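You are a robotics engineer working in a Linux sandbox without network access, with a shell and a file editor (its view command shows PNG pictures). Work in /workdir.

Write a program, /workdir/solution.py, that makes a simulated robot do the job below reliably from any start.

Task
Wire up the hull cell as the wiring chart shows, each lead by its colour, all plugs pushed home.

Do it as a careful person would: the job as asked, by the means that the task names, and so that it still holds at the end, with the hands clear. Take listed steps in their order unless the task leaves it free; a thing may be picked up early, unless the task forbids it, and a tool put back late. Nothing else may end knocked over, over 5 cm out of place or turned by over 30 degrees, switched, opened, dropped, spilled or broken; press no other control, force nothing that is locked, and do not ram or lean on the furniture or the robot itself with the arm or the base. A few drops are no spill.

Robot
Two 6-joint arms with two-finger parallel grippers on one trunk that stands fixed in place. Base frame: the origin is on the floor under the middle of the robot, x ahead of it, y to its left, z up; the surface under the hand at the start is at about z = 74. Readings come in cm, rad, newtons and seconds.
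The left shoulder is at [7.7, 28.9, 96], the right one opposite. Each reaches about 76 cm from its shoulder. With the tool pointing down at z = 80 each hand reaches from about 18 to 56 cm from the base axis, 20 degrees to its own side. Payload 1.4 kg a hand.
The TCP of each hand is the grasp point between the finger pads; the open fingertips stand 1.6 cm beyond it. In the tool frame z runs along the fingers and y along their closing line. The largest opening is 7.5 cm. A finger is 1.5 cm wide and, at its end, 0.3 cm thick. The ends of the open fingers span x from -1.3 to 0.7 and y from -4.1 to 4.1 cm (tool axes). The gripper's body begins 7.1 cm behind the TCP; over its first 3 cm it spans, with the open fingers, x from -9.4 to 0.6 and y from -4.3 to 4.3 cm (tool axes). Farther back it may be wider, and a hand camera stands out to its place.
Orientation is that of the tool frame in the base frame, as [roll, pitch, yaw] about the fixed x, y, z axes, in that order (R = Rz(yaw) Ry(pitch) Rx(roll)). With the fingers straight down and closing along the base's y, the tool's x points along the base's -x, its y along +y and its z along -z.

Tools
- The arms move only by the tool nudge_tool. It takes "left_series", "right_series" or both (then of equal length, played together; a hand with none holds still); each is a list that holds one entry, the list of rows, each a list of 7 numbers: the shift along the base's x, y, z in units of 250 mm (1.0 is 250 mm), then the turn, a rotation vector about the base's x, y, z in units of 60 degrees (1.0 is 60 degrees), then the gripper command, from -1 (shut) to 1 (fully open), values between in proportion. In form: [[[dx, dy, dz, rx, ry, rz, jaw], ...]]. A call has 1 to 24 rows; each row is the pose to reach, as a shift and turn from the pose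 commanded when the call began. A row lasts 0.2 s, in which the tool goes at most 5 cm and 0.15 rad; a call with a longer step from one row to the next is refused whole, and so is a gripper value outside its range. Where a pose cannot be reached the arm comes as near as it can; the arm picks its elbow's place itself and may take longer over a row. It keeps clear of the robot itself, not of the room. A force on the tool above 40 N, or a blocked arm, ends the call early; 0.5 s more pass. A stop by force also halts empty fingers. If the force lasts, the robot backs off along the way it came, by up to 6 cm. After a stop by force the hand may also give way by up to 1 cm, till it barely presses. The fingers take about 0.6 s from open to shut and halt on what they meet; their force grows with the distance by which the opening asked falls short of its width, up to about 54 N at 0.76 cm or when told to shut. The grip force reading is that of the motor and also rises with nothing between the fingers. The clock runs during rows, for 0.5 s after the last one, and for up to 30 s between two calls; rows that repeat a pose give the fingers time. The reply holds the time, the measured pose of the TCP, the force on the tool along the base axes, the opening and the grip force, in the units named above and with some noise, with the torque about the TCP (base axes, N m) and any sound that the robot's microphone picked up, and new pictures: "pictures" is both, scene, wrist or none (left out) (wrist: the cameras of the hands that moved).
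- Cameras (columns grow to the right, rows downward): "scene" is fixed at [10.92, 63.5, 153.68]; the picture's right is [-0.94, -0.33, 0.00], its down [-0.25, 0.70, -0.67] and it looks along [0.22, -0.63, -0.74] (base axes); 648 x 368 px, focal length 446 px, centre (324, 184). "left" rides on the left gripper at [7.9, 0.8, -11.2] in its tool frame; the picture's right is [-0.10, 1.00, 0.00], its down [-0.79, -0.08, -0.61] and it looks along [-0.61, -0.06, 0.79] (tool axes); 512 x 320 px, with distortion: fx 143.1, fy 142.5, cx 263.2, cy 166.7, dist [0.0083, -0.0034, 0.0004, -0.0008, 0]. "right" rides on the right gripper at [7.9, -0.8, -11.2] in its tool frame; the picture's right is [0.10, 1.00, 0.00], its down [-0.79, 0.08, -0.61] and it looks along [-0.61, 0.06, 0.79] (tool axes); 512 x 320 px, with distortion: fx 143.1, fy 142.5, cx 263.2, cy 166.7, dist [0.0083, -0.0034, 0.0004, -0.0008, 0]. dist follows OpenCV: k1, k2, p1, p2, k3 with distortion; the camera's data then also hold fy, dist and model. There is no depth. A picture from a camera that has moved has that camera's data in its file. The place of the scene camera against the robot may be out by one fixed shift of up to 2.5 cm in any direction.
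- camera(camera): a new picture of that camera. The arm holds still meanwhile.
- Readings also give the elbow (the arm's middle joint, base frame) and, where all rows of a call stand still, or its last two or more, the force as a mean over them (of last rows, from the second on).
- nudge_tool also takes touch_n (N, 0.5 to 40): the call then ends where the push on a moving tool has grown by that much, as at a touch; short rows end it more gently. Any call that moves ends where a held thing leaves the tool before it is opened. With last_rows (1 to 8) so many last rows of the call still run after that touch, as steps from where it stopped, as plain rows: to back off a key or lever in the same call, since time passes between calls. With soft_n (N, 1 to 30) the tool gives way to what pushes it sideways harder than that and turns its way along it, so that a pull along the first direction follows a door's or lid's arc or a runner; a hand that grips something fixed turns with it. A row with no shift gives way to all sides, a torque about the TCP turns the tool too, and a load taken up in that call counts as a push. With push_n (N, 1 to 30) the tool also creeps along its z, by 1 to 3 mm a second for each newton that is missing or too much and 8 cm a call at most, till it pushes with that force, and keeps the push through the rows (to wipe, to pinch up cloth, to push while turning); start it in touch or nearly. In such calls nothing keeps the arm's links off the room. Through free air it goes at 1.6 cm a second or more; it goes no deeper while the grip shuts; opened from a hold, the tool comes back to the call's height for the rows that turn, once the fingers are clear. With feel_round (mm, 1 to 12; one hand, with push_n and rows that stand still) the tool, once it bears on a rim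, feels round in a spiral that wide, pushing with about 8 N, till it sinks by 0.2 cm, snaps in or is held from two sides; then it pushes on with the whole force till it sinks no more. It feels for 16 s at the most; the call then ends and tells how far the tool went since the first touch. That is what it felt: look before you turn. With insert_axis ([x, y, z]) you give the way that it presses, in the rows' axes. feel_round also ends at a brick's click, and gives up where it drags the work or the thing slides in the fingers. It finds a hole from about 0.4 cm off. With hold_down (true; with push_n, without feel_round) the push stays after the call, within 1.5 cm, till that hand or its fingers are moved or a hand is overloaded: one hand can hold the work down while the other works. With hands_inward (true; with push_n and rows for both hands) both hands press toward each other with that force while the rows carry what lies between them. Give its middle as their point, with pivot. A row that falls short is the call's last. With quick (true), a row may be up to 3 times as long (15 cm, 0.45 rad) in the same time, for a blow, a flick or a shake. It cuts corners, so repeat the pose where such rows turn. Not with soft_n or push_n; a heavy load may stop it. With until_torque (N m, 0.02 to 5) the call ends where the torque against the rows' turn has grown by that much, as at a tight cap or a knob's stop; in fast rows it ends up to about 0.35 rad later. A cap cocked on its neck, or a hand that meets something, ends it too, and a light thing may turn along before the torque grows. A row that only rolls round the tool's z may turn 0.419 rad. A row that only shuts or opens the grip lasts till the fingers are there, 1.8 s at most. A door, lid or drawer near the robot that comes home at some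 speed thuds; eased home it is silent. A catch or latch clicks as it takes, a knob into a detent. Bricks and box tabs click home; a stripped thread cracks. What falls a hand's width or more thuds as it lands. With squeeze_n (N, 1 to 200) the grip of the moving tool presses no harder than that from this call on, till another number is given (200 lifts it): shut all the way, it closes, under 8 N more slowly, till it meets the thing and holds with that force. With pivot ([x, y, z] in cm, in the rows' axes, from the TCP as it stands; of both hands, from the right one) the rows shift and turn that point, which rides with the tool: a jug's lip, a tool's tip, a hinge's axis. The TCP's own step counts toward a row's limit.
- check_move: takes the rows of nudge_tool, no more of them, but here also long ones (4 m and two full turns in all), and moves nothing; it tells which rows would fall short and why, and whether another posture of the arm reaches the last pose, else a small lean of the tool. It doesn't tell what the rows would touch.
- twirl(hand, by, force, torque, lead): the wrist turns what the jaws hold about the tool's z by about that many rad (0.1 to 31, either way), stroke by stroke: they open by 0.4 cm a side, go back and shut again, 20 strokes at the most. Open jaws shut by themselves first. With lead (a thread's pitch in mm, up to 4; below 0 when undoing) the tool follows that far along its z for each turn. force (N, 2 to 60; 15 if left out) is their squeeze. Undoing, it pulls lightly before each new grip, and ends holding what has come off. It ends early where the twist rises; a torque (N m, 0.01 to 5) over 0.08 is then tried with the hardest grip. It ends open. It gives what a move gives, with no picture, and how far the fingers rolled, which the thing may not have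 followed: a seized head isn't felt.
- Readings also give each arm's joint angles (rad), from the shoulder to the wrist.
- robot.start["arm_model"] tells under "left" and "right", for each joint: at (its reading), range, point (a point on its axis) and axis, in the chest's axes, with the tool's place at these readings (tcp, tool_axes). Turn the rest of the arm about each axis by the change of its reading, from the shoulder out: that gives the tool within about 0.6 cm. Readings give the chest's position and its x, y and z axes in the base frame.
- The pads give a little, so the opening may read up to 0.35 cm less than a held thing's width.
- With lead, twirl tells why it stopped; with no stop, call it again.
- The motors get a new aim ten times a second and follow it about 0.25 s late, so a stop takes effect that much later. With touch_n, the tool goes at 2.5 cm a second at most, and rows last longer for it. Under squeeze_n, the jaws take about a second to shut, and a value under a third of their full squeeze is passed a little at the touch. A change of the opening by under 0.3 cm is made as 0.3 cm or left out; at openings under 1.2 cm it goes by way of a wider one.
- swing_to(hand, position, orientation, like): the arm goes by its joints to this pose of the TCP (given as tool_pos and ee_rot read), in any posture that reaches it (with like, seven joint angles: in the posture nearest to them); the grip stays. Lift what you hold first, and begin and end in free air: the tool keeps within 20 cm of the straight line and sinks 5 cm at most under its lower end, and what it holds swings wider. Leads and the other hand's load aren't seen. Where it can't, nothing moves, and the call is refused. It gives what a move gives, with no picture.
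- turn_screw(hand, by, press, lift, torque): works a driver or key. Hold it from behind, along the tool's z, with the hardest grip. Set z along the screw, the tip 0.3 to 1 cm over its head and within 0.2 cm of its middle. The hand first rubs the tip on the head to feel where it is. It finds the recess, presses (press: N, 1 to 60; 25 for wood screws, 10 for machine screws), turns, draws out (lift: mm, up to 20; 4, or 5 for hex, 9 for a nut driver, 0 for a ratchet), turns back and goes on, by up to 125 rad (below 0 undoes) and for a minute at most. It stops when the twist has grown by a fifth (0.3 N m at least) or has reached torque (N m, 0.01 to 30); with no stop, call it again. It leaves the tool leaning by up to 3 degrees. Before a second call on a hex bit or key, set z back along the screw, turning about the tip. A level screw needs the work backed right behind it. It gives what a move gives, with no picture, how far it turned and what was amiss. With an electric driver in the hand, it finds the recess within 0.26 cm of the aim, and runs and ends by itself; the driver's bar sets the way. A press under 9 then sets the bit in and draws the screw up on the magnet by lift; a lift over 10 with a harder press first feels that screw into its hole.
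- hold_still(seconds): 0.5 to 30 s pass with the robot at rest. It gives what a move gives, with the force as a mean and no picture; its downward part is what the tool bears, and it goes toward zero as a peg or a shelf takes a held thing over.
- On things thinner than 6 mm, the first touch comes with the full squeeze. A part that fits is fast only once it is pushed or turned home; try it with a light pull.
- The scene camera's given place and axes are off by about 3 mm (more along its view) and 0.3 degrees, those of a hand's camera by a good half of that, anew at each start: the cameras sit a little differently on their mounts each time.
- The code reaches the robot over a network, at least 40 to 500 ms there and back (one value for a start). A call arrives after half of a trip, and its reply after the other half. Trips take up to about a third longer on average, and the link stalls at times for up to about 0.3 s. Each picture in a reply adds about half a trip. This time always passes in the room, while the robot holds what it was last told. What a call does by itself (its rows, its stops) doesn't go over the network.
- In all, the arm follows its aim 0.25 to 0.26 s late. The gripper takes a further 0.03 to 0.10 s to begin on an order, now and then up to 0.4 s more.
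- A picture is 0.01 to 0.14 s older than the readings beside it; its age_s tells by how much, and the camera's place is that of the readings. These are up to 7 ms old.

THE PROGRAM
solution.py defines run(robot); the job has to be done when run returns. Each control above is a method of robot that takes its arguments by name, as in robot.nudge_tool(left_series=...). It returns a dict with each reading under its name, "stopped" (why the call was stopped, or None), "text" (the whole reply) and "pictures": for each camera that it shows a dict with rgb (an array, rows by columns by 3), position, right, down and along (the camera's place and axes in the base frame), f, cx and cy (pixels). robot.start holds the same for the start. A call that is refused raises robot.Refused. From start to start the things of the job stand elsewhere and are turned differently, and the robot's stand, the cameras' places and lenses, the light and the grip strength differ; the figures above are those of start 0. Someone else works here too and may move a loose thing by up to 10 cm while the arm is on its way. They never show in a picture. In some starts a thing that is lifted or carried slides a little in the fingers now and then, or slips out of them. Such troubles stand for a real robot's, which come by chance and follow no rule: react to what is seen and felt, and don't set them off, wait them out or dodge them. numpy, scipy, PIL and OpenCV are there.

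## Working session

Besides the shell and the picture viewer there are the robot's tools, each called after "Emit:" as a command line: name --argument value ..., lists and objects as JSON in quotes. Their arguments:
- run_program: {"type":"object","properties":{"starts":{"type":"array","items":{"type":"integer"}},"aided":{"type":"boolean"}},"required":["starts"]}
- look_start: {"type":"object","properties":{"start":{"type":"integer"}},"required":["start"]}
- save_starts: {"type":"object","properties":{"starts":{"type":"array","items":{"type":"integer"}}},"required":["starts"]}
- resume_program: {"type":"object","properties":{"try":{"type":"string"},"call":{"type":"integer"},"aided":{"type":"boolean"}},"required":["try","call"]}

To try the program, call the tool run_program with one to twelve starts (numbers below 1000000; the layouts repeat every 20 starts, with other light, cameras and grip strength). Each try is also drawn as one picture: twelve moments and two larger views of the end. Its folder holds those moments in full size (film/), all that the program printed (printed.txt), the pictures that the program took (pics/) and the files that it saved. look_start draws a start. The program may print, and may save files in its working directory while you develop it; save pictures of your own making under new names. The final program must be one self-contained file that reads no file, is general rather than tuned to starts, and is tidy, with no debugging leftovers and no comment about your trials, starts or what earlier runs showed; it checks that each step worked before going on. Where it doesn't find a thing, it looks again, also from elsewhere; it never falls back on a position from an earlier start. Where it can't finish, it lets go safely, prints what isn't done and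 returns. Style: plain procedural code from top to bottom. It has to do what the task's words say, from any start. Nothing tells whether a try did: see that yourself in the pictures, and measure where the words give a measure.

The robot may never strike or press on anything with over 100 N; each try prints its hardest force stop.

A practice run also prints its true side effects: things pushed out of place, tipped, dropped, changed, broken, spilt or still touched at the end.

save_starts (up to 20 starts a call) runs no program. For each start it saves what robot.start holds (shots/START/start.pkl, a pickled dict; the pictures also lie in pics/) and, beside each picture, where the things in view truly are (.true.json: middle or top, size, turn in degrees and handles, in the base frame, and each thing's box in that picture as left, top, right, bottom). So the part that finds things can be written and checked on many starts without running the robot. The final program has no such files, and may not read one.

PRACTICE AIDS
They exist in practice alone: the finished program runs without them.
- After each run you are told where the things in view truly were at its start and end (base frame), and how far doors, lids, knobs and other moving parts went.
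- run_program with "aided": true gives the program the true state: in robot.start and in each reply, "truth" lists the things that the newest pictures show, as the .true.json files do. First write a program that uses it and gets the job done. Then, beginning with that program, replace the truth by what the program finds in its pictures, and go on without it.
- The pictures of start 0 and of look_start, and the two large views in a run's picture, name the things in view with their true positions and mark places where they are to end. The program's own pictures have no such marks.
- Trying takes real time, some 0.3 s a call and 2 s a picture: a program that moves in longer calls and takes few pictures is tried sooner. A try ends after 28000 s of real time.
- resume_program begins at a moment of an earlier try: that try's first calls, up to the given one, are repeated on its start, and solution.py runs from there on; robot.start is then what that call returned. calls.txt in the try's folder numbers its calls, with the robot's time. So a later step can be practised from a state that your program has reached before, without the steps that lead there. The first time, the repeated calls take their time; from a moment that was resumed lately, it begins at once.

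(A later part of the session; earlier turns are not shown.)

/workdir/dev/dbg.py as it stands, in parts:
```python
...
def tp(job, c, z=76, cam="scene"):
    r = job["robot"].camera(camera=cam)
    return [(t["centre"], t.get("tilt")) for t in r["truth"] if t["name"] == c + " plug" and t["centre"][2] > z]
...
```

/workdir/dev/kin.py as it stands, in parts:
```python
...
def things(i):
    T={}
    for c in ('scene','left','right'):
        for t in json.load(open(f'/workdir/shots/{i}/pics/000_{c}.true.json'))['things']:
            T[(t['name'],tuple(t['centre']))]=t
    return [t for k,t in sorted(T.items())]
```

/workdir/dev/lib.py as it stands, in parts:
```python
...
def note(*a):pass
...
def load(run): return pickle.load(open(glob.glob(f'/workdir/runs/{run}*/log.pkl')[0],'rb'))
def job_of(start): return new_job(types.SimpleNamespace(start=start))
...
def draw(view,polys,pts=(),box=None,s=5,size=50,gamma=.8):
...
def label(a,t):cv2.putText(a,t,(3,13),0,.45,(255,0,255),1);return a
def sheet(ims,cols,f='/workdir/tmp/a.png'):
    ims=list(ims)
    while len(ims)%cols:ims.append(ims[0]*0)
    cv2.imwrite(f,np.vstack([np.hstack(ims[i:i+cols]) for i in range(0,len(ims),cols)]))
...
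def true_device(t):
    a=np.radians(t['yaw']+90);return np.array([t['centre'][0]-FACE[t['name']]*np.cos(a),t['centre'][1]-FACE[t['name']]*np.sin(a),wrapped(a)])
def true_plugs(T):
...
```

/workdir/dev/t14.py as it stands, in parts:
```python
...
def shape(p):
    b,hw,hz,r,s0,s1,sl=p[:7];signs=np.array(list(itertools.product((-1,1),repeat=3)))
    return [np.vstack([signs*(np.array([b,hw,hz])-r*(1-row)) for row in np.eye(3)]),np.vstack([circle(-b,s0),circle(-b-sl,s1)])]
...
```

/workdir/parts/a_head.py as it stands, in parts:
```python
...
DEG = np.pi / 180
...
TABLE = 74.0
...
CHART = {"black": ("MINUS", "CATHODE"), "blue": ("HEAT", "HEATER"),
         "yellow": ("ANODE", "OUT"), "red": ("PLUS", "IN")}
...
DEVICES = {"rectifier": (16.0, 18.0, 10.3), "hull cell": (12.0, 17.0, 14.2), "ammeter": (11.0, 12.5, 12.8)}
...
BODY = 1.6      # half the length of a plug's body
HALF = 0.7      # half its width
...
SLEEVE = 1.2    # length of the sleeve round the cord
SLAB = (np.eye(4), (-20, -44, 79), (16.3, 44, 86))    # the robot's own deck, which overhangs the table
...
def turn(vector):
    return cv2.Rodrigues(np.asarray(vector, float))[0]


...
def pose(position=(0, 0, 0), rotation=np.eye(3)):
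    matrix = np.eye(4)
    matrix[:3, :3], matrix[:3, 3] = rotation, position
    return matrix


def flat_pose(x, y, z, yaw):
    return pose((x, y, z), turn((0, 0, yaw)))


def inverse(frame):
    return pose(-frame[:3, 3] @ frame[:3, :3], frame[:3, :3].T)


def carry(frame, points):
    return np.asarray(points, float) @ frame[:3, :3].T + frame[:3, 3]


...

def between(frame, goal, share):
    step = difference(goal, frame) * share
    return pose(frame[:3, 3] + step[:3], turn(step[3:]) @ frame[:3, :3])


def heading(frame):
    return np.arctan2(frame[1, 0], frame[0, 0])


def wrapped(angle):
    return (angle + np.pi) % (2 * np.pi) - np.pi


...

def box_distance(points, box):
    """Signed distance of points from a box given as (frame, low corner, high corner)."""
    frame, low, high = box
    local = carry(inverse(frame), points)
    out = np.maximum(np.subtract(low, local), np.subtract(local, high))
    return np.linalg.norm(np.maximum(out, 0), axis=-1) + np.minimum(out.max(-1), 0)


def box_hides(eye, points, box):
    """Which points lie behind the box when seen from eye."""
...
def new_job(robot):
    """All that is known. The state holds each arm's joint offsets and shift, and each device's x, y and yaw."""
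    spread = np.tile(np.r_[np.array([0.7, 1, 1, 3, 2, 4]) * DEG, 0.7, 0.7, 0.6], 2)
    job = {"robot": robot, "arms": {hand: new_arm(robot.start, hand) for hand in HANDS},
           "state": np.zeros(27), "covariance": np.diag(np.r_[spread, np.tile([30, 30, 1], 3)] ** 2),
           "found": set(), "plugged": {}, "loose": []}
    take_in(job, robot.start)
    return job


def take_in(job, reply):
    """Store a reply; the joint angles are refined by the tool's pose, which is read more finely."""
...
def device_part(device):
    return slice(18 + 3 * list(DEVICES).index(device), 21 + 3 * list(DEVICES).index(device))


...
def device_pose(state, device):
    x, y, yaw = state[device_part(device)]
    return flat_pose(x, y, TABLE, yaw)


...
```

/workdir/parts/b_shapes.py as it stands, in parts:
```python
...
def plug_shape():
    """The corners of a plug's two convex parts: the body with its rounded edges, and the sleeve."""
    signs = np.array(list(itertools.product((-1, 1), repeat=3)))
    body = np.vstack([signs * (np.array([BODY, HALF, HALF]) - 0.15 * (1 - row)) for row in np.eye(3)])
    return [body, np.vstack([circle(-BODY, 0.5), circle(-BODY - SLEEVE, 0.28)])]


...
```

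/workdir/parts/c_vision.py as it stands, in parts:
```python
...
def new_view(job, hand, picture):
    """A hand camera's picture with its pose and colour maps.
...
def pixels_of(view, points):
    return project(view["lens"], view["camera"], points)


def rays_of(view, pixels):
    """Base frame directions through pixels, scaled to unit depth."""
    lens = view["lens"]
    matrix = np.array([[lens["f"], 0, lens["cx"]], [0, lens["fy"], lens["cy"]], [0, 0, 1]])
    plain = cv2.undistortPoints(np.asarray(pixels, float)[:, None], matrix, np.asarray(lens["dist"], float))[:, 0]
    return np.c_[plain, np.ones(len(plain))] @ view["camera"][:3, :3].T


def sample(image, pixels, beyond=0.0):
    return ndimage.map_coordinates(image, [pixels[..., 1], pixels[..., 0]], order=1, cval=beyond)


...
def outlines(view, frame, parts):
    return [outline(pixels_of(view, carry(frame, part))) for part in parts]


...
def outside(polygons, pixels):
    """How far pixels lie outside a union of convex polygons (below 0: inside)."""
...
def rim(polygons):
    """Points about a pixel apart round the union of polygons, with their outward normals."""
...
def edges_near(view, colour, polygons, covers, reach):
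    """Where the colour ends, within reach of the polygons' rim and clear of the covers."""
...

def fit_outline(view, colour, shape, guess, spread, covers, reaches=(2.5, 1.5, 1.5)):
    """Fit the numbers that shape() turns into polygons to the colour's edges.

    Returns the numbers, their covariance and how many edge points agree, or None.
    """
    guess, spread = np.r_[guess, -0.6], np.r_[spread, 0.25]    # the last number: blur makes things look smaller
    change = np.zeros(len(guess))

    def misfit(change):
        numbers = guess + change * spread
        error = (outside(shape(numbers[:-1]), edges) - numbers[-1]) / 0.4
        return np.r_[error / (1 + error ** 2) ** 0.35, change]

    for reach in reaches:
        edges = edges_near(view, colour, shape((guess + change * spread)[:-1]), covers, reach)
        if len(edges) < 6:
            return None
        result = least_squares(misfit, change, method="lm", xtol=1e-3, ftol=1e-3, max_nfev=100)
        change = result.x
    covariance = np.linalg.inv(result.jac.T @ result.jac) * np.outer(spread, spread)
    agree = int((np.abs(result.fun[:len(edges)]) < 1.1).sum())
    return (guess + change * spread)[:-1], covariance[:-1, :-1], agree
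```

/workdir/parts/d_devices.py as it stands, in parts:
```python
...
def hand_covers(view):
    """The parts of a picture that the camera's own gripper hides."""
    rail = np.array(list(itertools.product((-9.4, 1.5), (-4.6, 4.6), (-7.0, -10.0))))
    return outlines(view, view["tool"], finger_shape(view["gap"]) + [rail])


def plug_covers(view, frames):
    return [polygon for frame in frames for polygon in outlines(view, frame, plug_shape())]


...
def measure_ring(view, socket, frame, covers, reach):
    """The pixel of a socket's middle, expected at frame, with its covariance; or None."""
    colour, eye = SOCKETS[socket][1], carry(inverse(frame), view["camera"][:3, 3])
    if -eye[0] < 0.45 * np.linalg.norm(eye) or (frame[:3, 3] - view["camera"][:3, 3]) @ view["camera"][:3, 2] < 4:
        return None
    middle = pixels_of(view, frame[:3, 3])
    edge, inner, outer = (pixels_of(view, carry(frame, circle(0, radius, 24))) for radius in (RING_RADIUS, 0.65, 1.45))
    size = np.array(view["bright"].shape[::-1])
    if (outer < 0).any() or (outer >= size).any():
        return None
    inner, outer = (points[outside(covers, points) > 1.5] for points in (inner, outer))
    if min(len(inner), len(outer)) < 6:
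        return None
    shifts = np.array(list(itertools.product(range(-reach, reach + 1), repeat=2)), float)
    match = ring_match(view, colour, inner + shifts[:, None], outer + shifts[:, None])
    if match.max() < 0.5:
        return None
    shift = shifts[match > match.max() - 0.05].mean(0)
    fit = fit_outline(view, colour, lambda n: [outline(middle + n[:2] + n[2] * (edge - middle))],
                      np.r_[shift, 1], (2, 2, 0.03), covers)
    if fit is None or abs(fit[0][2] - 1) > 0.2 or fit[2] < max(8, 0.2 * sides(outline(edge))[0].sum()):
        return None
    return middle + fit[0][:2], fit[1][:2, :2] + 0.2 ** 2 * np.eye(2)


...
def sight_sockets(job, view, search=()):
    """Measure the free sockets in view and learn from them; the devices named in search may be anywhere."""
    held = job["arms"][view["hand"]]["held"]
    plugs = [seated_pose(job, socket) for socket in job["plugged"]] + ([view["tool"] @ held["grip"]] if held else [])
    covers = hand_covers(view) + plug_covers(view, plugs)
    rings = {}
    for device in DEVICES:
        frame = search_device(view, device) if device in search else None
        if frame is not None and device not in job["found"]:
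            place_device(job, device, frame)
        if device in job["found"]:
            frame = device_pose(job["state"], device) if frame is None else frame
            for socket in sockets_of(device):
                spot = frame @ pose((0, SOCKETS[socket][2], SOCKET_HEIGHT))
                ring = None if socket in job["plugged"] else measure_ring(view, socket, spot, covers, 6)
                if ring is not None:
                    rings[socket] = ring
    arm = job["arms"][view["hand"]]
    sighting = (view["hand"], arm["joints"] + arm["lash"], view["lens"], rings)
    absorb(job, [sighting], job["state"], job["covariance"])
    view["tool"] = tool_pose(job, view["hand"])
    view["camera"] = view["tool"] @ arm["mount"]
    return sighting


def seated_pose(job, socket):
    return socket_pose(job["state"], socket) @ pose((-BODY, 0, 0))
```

```bash
cd /workdir; python - <<'EOF'
s=open('parts/c_vision.py').read()
old=s[s.index('def fit_outline'):]
new='''def fit_outline(view, colour, shape, guess, prior, covers, reaches=(2.5, 1.5, 1.5)):
    """Fit the numbers that shape() turns into polygons to the colour's edges; prior is their covariance.

    Returns the numbers, their covariance and how many edge points agree, or None.
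    """
    guess, root = np.r_[guess, -0.6], block_diag(np.linalg.cholesky(prior), 0.25)    # the last: blur, in pixels
    change = np.zeros(len(guess))

    def misfit(change):
        numbers = guess + root @ change
        error = (outside(shape(numbers[:-1]), edges) - numbers[-1]) / 0.4
        return np.r_[error / (1 + error ** 2) ** 0.35, change]

    for reach in reaches:
        edges = edges_near(view, colour, shape((guess + root @ change)[:-1]), covers, reach)
        if len(edges) < 6:
            return None
        result = least_squares(misfit, change, method="lm", xtol=1e-3, ftol=1e-3, max_nfev=100)
        change = result.x
    covariance = root @ np.linalg.inv(result.jac.T @ result.jac) @ root.T
    agree = int((np.abs(result.fun[:len(edges)]) < 1.1).sum())
    return (guess + root @ change)[:-1], covariance[:-1, :-1], agree
'''
open('parts/c_vision.py','w').write(s.replace(old,new))
s=open('parts/d_devices.py').read()
s=s.replace('np.r_[shift, 1], (2, 2, 0.03), covers)','np.r_[shift, 1], doubt(2, 2, 0.03), covers)')
open('parts/d_devices.py','w').write(s)
s=open('parts/a_head.py').read()
s=s.replace('''def box_distance(''','''def doubt(*spreads):
    return np.diag(np.square(spreads))


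def box_distance(''')
s=s.replace('''"found": set(), "plugged": {}, "loose": []}''','''"found": set(), "plugged": set(), "loose": [], "misses": []}''')
open('parts/a_head.py','w').write(s)
EOF
cat > parts/e_plugs.py <<'EOF'
# ---------------------------------------------------------------- finding the plugs

def device_boxes(job):
    return [(device_pose(job["state"], device), (0, -width / 2, 0), (depth, width / 2, height))
            for device, (depth, width, height) in DEVICES.items() if device in job["found"]]


def free_sockets(job, colour):
    return [socket for socket in CHART[colour] if socket not in job["plugged"]]


def in_sight(job, view, spots, limit):
    """Which spots the picture shows, from no farther than limit."""
    eye, free = view["camera"][:3, 3], np.ones(view["bright"].shape, np.float32)
    for polygon in view["covers"]:
        cv2.fillConvexPoly(free, polygon.round().astype(np.int32), 0)
    distance = np.linalg.norm(spots - eye, axis=-1)
    seen = (sample(cv2.erode(free, np.ones((7, 7))), pixels_of(view, spots)) > 0.9) & (distance < limit)
    seen &= (spots - eye) @ view["camera"][:3, 2] > 0.35 * distance
    for box in device_boxes(job) + [SLAB]:
        seen &= ~box_hides(eye, spots, box)
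    return seen


def cord_behind(view, colour, frame):
    """How clearly a cord of the colour leads away from the sleeve, from 0 to 1."""
    bends, bearings = np.meshgrid(np.linspace(-0.25, 0.25, 11), np.linspace(-0.5, 0.5, 11))
    angles = bearings.reshape(-1, 1) + bends.reshape(-1, 1) * np.arange(6)
    along = np.stack([-np.cos(angles), np.sin(angles), 0 * angles], -1)
    line = np.cumsum(along, 1) - (BODY + SLEEVE, 0, 0.3)
    across = np.cross((0, 0, 0.9), along)
    middle, left, right = (sample(view["tone"][colour], pixels_of(view, carry(frame, line + side * across)), np.nan)
                           for side in (0, 1, -1))
    return np.nan_to_num(middle - (left + right) / 2, nan=0.35).mean(1).max()


def match_plug(view, colour, spot, yaws):
    """The score and pose of the plug lying near spot that best matches the picture."""
    eye, tone, best = view["camera"][:3, 3], view["tone"][colour], (-1, None)
    scale = view["lens"]["f"] / ((spot - eye) @ view["camera"][:3, 2])
    shifts = np.array(list(itertools.product(np.arange(-0.6, 0.61, 0.2), repeat=2))) * scale
    body = np.array(list(itertools.product((-1.2, -0.4, 0.4, 1.2), (-0.45, 0.45), (-0.45, 0.45))))
    neck = np.array([(-BODY - 0.4, 0, 0), (-BODY - 0.8, 0, 0), (-BODY - SLEEVE, 0, 0)])
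    for yaw in yaws:
        frame = flat_pose(*spot, yaw)
        points, normals = rim(outlines(view, frame, plug_shape()))
        around = (points + normals * max(0.3 * scale, 1.5))[::len(points) // 30 + 1]
        around = around[outside(view["covers"], around) > 2]
        if len(around) > 8:
            inside, sleeve = (sample(tone, pixels_of(view, carry(frame, part)) + shifts[:, None]).mean(1)
                              for part in (body, neck))
            score = 0.8 * inside + 0.2 * sleeve - sample(tone, around + shifts[:, None]).mean(1)
            ray = rays_of(view, [pixels_of(view, spot) + shifts[score.argmax()]])[0]
            frame = flat_pose(*(eye + ray * (spot[2] - eye[2]) / ray[2]), yaw)
            best = max(best, (score.max() + 0.3 * cord_behind(view, colour, frame), frame), key=lambda entry: entry[0])
    return best


def fit_plug(view, colour, frame, prior, covers, reaches=(2.5, 1.5, 1.5)):
    """Refine a plug's pose; prior is the covariance of its shifts and turns, about its own axes."""
    def moved(numbers):
        return frame @ pose(numbers[:3], turn(numbers[3:]))

    fit = fit_outline(view, colour, lambda numbers: outlines(view, moved(numbers), plug_shape()),
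                      np.zeros(6), prior, covers, reaches)
    if fit is None:
        return None
    points = rim(outlines(view, moved(fit[0]), plug_shape()))[0]
    return {"colour": colour, "pose": moved(fit[0]), "doubt": fit[1], "view": view,
            "range": np.linalg.norm(frame[:3, 3] - view["camera"][:3, 3]),
            "share": fit[2] / max((outside(covers, points) > 2.5).sum(), 12)}


def plugs_in(view, colour, spots, seen):
    """The plugs of a colour that lie at any of the seen spots, which form a grid over the table."""
    tone = sample(view["tone"][colour], pixels_of(view, spots))
    heap = cv2.GaussianBlur(tone, (0, 0), 2.4)
    peak = heap - cv2.GaussianBlur(tone, (0, 0), 8)
    seen = seen & (heap > 0.55) & (peak > 0.25) & (peak >= ndimage.maximum_filter(peak, 13))
    plugs = []
    for spot in spots[seen][np.argsort(-peak[seen])][:8]:
        score, frame = match_plug(view, colour, spot, np.arange(0, 360, 15) * DEG)
        plug = None
        if score > 0.65:
            plug = fit_plug(view, colour, frame, doubt(0.6, 0.6, 0.2, 0.05, 0.06, 0.2), view["covers"])
        note("plug", colour, spot, score, plug and plug["share"], plug and cord_behind(view, colour, plug["pose"]), plug and plug["pose"][:3, 3], plug and heading(plug["pose"]) / DEG, plug and plug["range"])
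        if plug and plug["share"] > 0.5 and cord_behind(view, colour, plug["pose"]) > 0.25:
            if all(distance_between(plug["pose"], other["pose"]) > 1.2 for other in plugs):
                plugs.append(plug)
    return plugs


def note_plugs(job, view, fresh=True):
    """Bring the list of loose plugs up to date; unless fresh, what was seen from closer by stands."""
    spots = np.stack(np.meshgrid(np.arange(13, 66, 0.25), np.arange(-55, 65, 0.25), TABLE + HALF, indexing="ij"), -1)[:, :, 0]
    seen = in_sight(job, view, spots, 40)
    found = [plug for colour in CHART if free_sockets(job, colour) for plug in plugs_in(view, colour, spots, seen)]
    for old in job["loose"]:
        same = [plug for plug in found if plug["colour"] == old["colour"] and distance_between(plug["pose"], old["pose"]) < 4]
        if same and all(old["range"] < plug["range"] - (12 if fresh else 0) for plug in same):
            found = [plug for plug in found if not any(plug is other for other in same)] + [old]
        elif not same and not (fresh and in_sight(job, view, old["pose"][None, :3, 3], 25)[0]):
            found.append(old)
    job["loose"] = found


EOF
python - <<'EOF'
s=open('/workdir/parts/a_head.py').read()
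s=s.replace('''def between(frame''','''def distance_between(frame, other):
    return np.linalg.norm(frame[:3, 3] - other[:3, 3])


def between(frame''')
open('/workdir/parts/a_head.py','w').write(s)
s=open('/workdir/parts/d_devices.py').read()
s=s.replace('''    view["camera"] = view["tool"] @ arm["mount"]
    return sighting''','''    view["camera"] = view["tool"] @ arm["mount"]
    view["covers"] = hand_covers(view) + plug_covers(view, [seated_pose(job, socket) for socket in job["plugged"]])
    return sighting''')
s=s.replace('''    return [polygon for frame in frames for polygon in outlines(view, frame, plug_shape())]''','''    return [polygon for frame in frames if carry(inverse(view["camera"]), frame[:3, 3])[2] > 3.5
            for polygon in outlines(view, frame, plug_shape())]''')
open('/workdir/parts/d_devices.py','w').write(s)
EOF
cat > dev/t10.py <<'EOF'
import lib,time
from lib import *
rows=[]
spots = np.stack(np.meshgrid(np.arange(13, 66, 0.25), np.arange(-55, 65, 0.25), TABLE + HALF, indexing="ij"), -1)[:, :, 0]
for st in (0,1,4,7):
    L=load(f'004_start{st}');job=job_of(L[0][1]);T={t['name']:t for t in things(st)};TP=true_plugs(things(st))
    for rep in (0,1):
      k=0
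      for t,r in L[1:]:
        take_in(job,r)
        if not r.get('pictures'):continue
        k+=1
        if rep==0 and (k-1)%19 not in (0,2,4,6,7):continue
        if rep==1 and (k-1)%19 not in (0,2,5,8,9,10,11,13,14,16,17,18):continue
        h=t;v=new_view(job,h,r['pictures'][h]);sight_sockets(job,v,DEVICES if rep==0 else ())
        if rep==0:continue
        A=np.array([job['state'][device_part(d)][:2] for d in DEVICES]);B=np.array([true_device(T[d])[:2] for d in DEVICES])
        a,b=A-A.mean(0),B-B.mean(0);th=np.arctan2(np.cross(np.c_[a,[0]*3],np.c_[b,[0]*3])[:,2].sum(),(a*b).sum());G=flat_pose(*B.mean(0),0,th)@flat_pose(*-A.mean(0),0,0)
        seen=in_sight(job,v,spots,45)
        for c in CHART:
            N=[];lib.note=lambda *a:N.append(a);t0=time.time();plugs_in(v,c,spots,seen);dt=time.time()-t0
            for n in N:
                f=n[4] is not None
                X=carry(G,n[6] if f else n[2]);tp=min([p for p in TP if p[0]==c],key=lambda p:np.linalg.norm(p[1]-X))
                ok=np.linalg.norm(tp[1]-X)<2.5
                e=np.r_[(X-tp[1])@tp[2],(X-tp[1])@np.cross([0,0,1],tp[2]),X[2]-74.7,wrapped(n[7]*DEG+th-np.arctan2(tp[2][1],tp[2][0]))/DEG] if f else np.zeros(4)
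                rows.append((st,k,c,ok,n[3],n[4] or 0,n[5] or 0,np.linalg.norm(X-v['camera'][:3,3]),e,X,dt))
good=[r for r in rows if r[3]];bad=[r for r in rows if not r[3]]
print(len(good),len(bad),'time',np.mean([r[-1] for r in rows]))
for c in CHART:
    g=[r for r in good if r[2]==c];print(c,len(g),'score',np.percentile([r[4] for r in g],(2,10,50)),'share',np.percentile([r[5] for r in g],(2,10,50)),'cord',np.percentile([r[6] for r in g],(2,10,50)))
acc=lambda r:r[5]>.5 and r[6]>.25
for lo,hi in ((0,20),(20,30),(30,40),(40,55)):
    E=np.array([r[8] for r in good if acc(r) and lo<r[7]<hi]);print(lo,len(E),'of',len([r for r in good if lo<r[7]<hi]),np.median(E,0),np.percentile(np.abs(E),90,axis=0),'flips',(np.abs(E[:,3])>40).sum())
print('false accepted')
for r in bad:
    if acc(r):print(r[:3],np.array(r[4:8]),r[9])
print('missed')
for r in good:
    if not acc(r) and r[7]<33:print(r[:3],np.array(r[4:8]),r[9])
EOF
cd dev; time python t10.py
```

```text
329 294 time 0.18757361661565056
black 94 score [0.85 0.99 1.11] share [0.46 0.79 0.95] cord [0.29 0.52 0.71]
blue 105 score [0.77 0.83 1.01] share [0.29 0.71 0.86] cord [0.   0.08 0.51]
yellow 83 score [0.72 0.87 1.06] share [0.41 0.73 0.9 ] cord [0.05 0.23 0.61]
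red 47 score [0.81 0.9  1.08] share [0.14 0.69 0.87] cord [0.03 0.33 0.74]
0 5 of 8 [-0.09  0.2  -0.05  2.05] [0.18 0.26 0.13 2.31] flips 0
20 90 of 99 [-0.14  0.02 -0.01  0.16] [0.5  0.23 0.08 2.17] flips 0
30 133 of 157 [-0.11  0.01  0.01  0.49] [0.36 0.21 0.06 2.72] flips 0
40 43 of 65 [-0.05  0.02 -0.    0.73] [0.23 0.17 0.04 2.52] flips 0
false accepted
(0, 1, 'black') [ 0.88  0.65  0.49 38.83] [49.68 10.32 74.8 ]
(0, 3, 'black') [ 0.79  0.67  0.56 37.48] [49.78 -7.59 74.73]
(0, 6, 'black') [ 0.8   0.51  0.31 42.12] [47.21 46.31 74.9 ]
(0, 10, 'black') [ 0.76  0.54  0.41 42.88] [49.09 10.93 74.65]
(0, 11, 'black') [ 0.79  0.55  0.46 42.39] [49.16 11.31 74.7 ]
(0, 15, 'black') [ 0.68  0.53  0.4  38.03] [ 22.65 -35.14  74.74]
(0, 17, 'black') [ 0.73  0.51  0.33 44.07] [49.33 10.83 74.7 ]
(0, 20, 'black') [ 0.77  0.55  0.43 39.72] [49.53 -7.51 74.75]
(0, 22, 'black') [ 0.79  0.53  0.65 35.34] [44.64 21.83 74.68]
(0, 25, 'black') [ 0.76  0.67  0.37 39.65] [48.55 12.12 74.76]
(0, 28, 'black') [ 0.84  0.58  0.5  43.83] [48.52 12.06 74.7 ]
(1, 6, 'black') [ 0.72  0.6   0.34 41.15] [58.03 41.25 74.78]
(1, 18, 'black') [ 0.74  0.52  0.5  42.88] [57.68 54.3  74.75]
(1, 34, 'black') [ 1.    0.68  0.66 45.75] [43.6  41.74 74.86]
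(4, 3, 'black') [ 0.73  0.67  0.26 36.67] [58.47 -8.46 74.8 ]
(4, 6, 'black') [ 0.77  0.52  0.4  41.85] [57.61 45.68 74.93]
(4, 11, 'black') [ 0.66  0.61  0.51 42.4 ] [58.39 12.5  74.74]
(4, 14, 'black') [ 0.75  0.62  0.5  40.1 ] [ 28.42 -34.66  74.8 ]
(4, 15, 'black') [ 0.72  0.51  0.5  36.58] [ 33.15 -34.44  74.67]
(4, 18, 'black') [ 0.77  0.51  0.54 43.95] [57.52 59.5  74.74]
(7, 6, 'black') [ 0.77  0.61  0.33 42.84] [57.77 45.85 74.89]
(7, 18, 'black') [ 0.75  0.57  0.43 44.6 ] [57.93 59.25 74.7 ]
missed
(0, 10, 'yellow') [ 0.67  0.17  0.35 32.43] [23.27 22.15 74.7 ]
(0, 28, 'blue') [ 0.82  0.18  0.8  27.63] [ 37.27 -19.03  74.73]
(1, 18, 'blue') [ 0.83  0.73  0.04 28.79] [46.09 24.76 74.66]
(1, 19, 'blue') [ 0.94  0.8   0.17 26.15] [46.17 24.68 74.62]
(1, 19, 'red') [ 0.83  0.05  0.71 19.96] [40.03 31.14 74.71]
(1, 38, 'blue') [ 0.91  0.84  0.22 31.86] [ 45.78 -21.54  74.71]
(4, 1, 'black') [ 0.8   0.43  0.46 29.28] [42.13 30.43 74.74]
(4, 1, 'yellow') [ 0.87  0.43  0.35 24.9 ] [40.36 12.29 74.62]
(4, 18, 'red') [ 0.81  0.15  0.99 22.86] [31.79 28.77 74.79]
(4, 25, 'black') [ 0.96  0.5   0.83 17.23] [ 41.99 -16.47  74.51]
(4, 34, 'yellow') [ 0.77  0.38  0.35 16.77] [40.47 12.77 74.42]
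(4, 38, 'red') [ 1.07  0.37  0.79 24.21] [ 28.15 -23.68  74.62]
(7, 6, 'black') [ 0.86  0.46  0.83 24.18] [51.27 19.89 74.77]
(7, 18, 'blue') [ 0.98  0.96  0.23 31.91] [50.61 30.24 74.68]
(7, 20, 'black') [ 0.87  0.26  0.99 27.  ] [ 42.17 -25.12  74.77]
real	0m53.708s
user	0m53.309s
sys	0m0.355s
```

```bash
cd /workdir; python - <<'EOF'
s=open('parts/e_plugs.py').read()
old=s[s.index('    middle, left, right = (sample(view["tone"]'):s.index('def match_plug')]
new='''    level = view["level"][colour]
    middle, left, right = (sample(level, pixels_of(view, carry(frame, line + side * across)), np.nan) for side in (0, 1, -1))
    ridge = (middle - (left + right) / 2) / max(0.7 * sample(level, pixels_of(view, frame[None, :3, 3]))[0], 0.1)
    return np.nan_to_num(np.clip(ridge, -0.3, 1), nan=0.35).mean(1).max()


'''
open('parts/e_plugs.py','w').write(s.replace(old,new).replace('in_sight(job, view, spots, 40)','in_sight(job, view, spots, 34)'))
s=open('dev/t10.py').read()
s=s.replace('in_sight(job,v,spots,45)','in_sight(job,v,spots,35)').replace("e,X,dt))","e,X,dt))\n                if ok and f and (n[4]<.5 or n[5]<.25):IM.append(label(draw(v,outlines(v,flat_pose(*n[6],n[7]*DEG),plug_shape()),s=3,size=45),'%d %d %s %.2f %.2f'%(st,k,c,n[4],n[5])))").replace('rows=[]','rows=[];IM=[]')+'sheet(IM[:15],5)\n'
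open('dev/t10.py','w').write(s)
EOF
cd dev; python t10.py
```

```text
176 130 time 0.1490490436553955
black 48 score [0.89 1.01 1.14] share [0.42 0.64 0.91] cord [0.45 0.78 0.96]
blue 56 score [0.87 0.98 1.12] share [0.43 0.75 0.92] cord [0.33 0.42 0.64]
yellow 49 score [0.77 0.99 1.14] share [0.37 0.69 0.88] cord [0.35 0.58 0.76]
red 23 score [0.85 1.   1.12] share [0.09 0.41 0.86] cord [0.43 0.59 0.85]
0 5 of 8 [-0.09  0.2  -0.05  2.05] [0.18 0.26 0.13 2.31] flips 0
20 92 of 99 [-0.14  0.02 -0.01  0.16] [0.5  0.23 0.08 2.17] flips 0
30 67 of 69 [-0.14  0.01  0.01  0.23] [0.49 0.2  0.06 2.95] flips 0
numpy/_core/fromnumeric.py:3860: RuntimeWarning: Mean of empty slice.
  return _methods._mean(a, axis=axis, dtype=dtype,
numpy/_core/_methods.py:144: RuntimeWarning: invalid value encountered in scalar divide
  ret = ret.dtype.type(ret / rcount)
Traceback (most recent call last):
  File "/workdir/dev/t10.py", line 35, in <module>
    E=np.array([r[8] for r in good if acc(r) and lo<r[7]<hi]);print(lo,len(E),'of',len([r for r in good if lo<r[7]<hi]),np.median(E,0),np.percentile(np.abs(E),90,axis=0),'flips',(np.abs(E[:,3])>40).sum())
                                                                                                                                       ~~~~~~~~~~~~~^^^^^^^^^^^^^^^^^^^^^
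IndexError: index -1 is out of bounds for axis 0 with size 0
```

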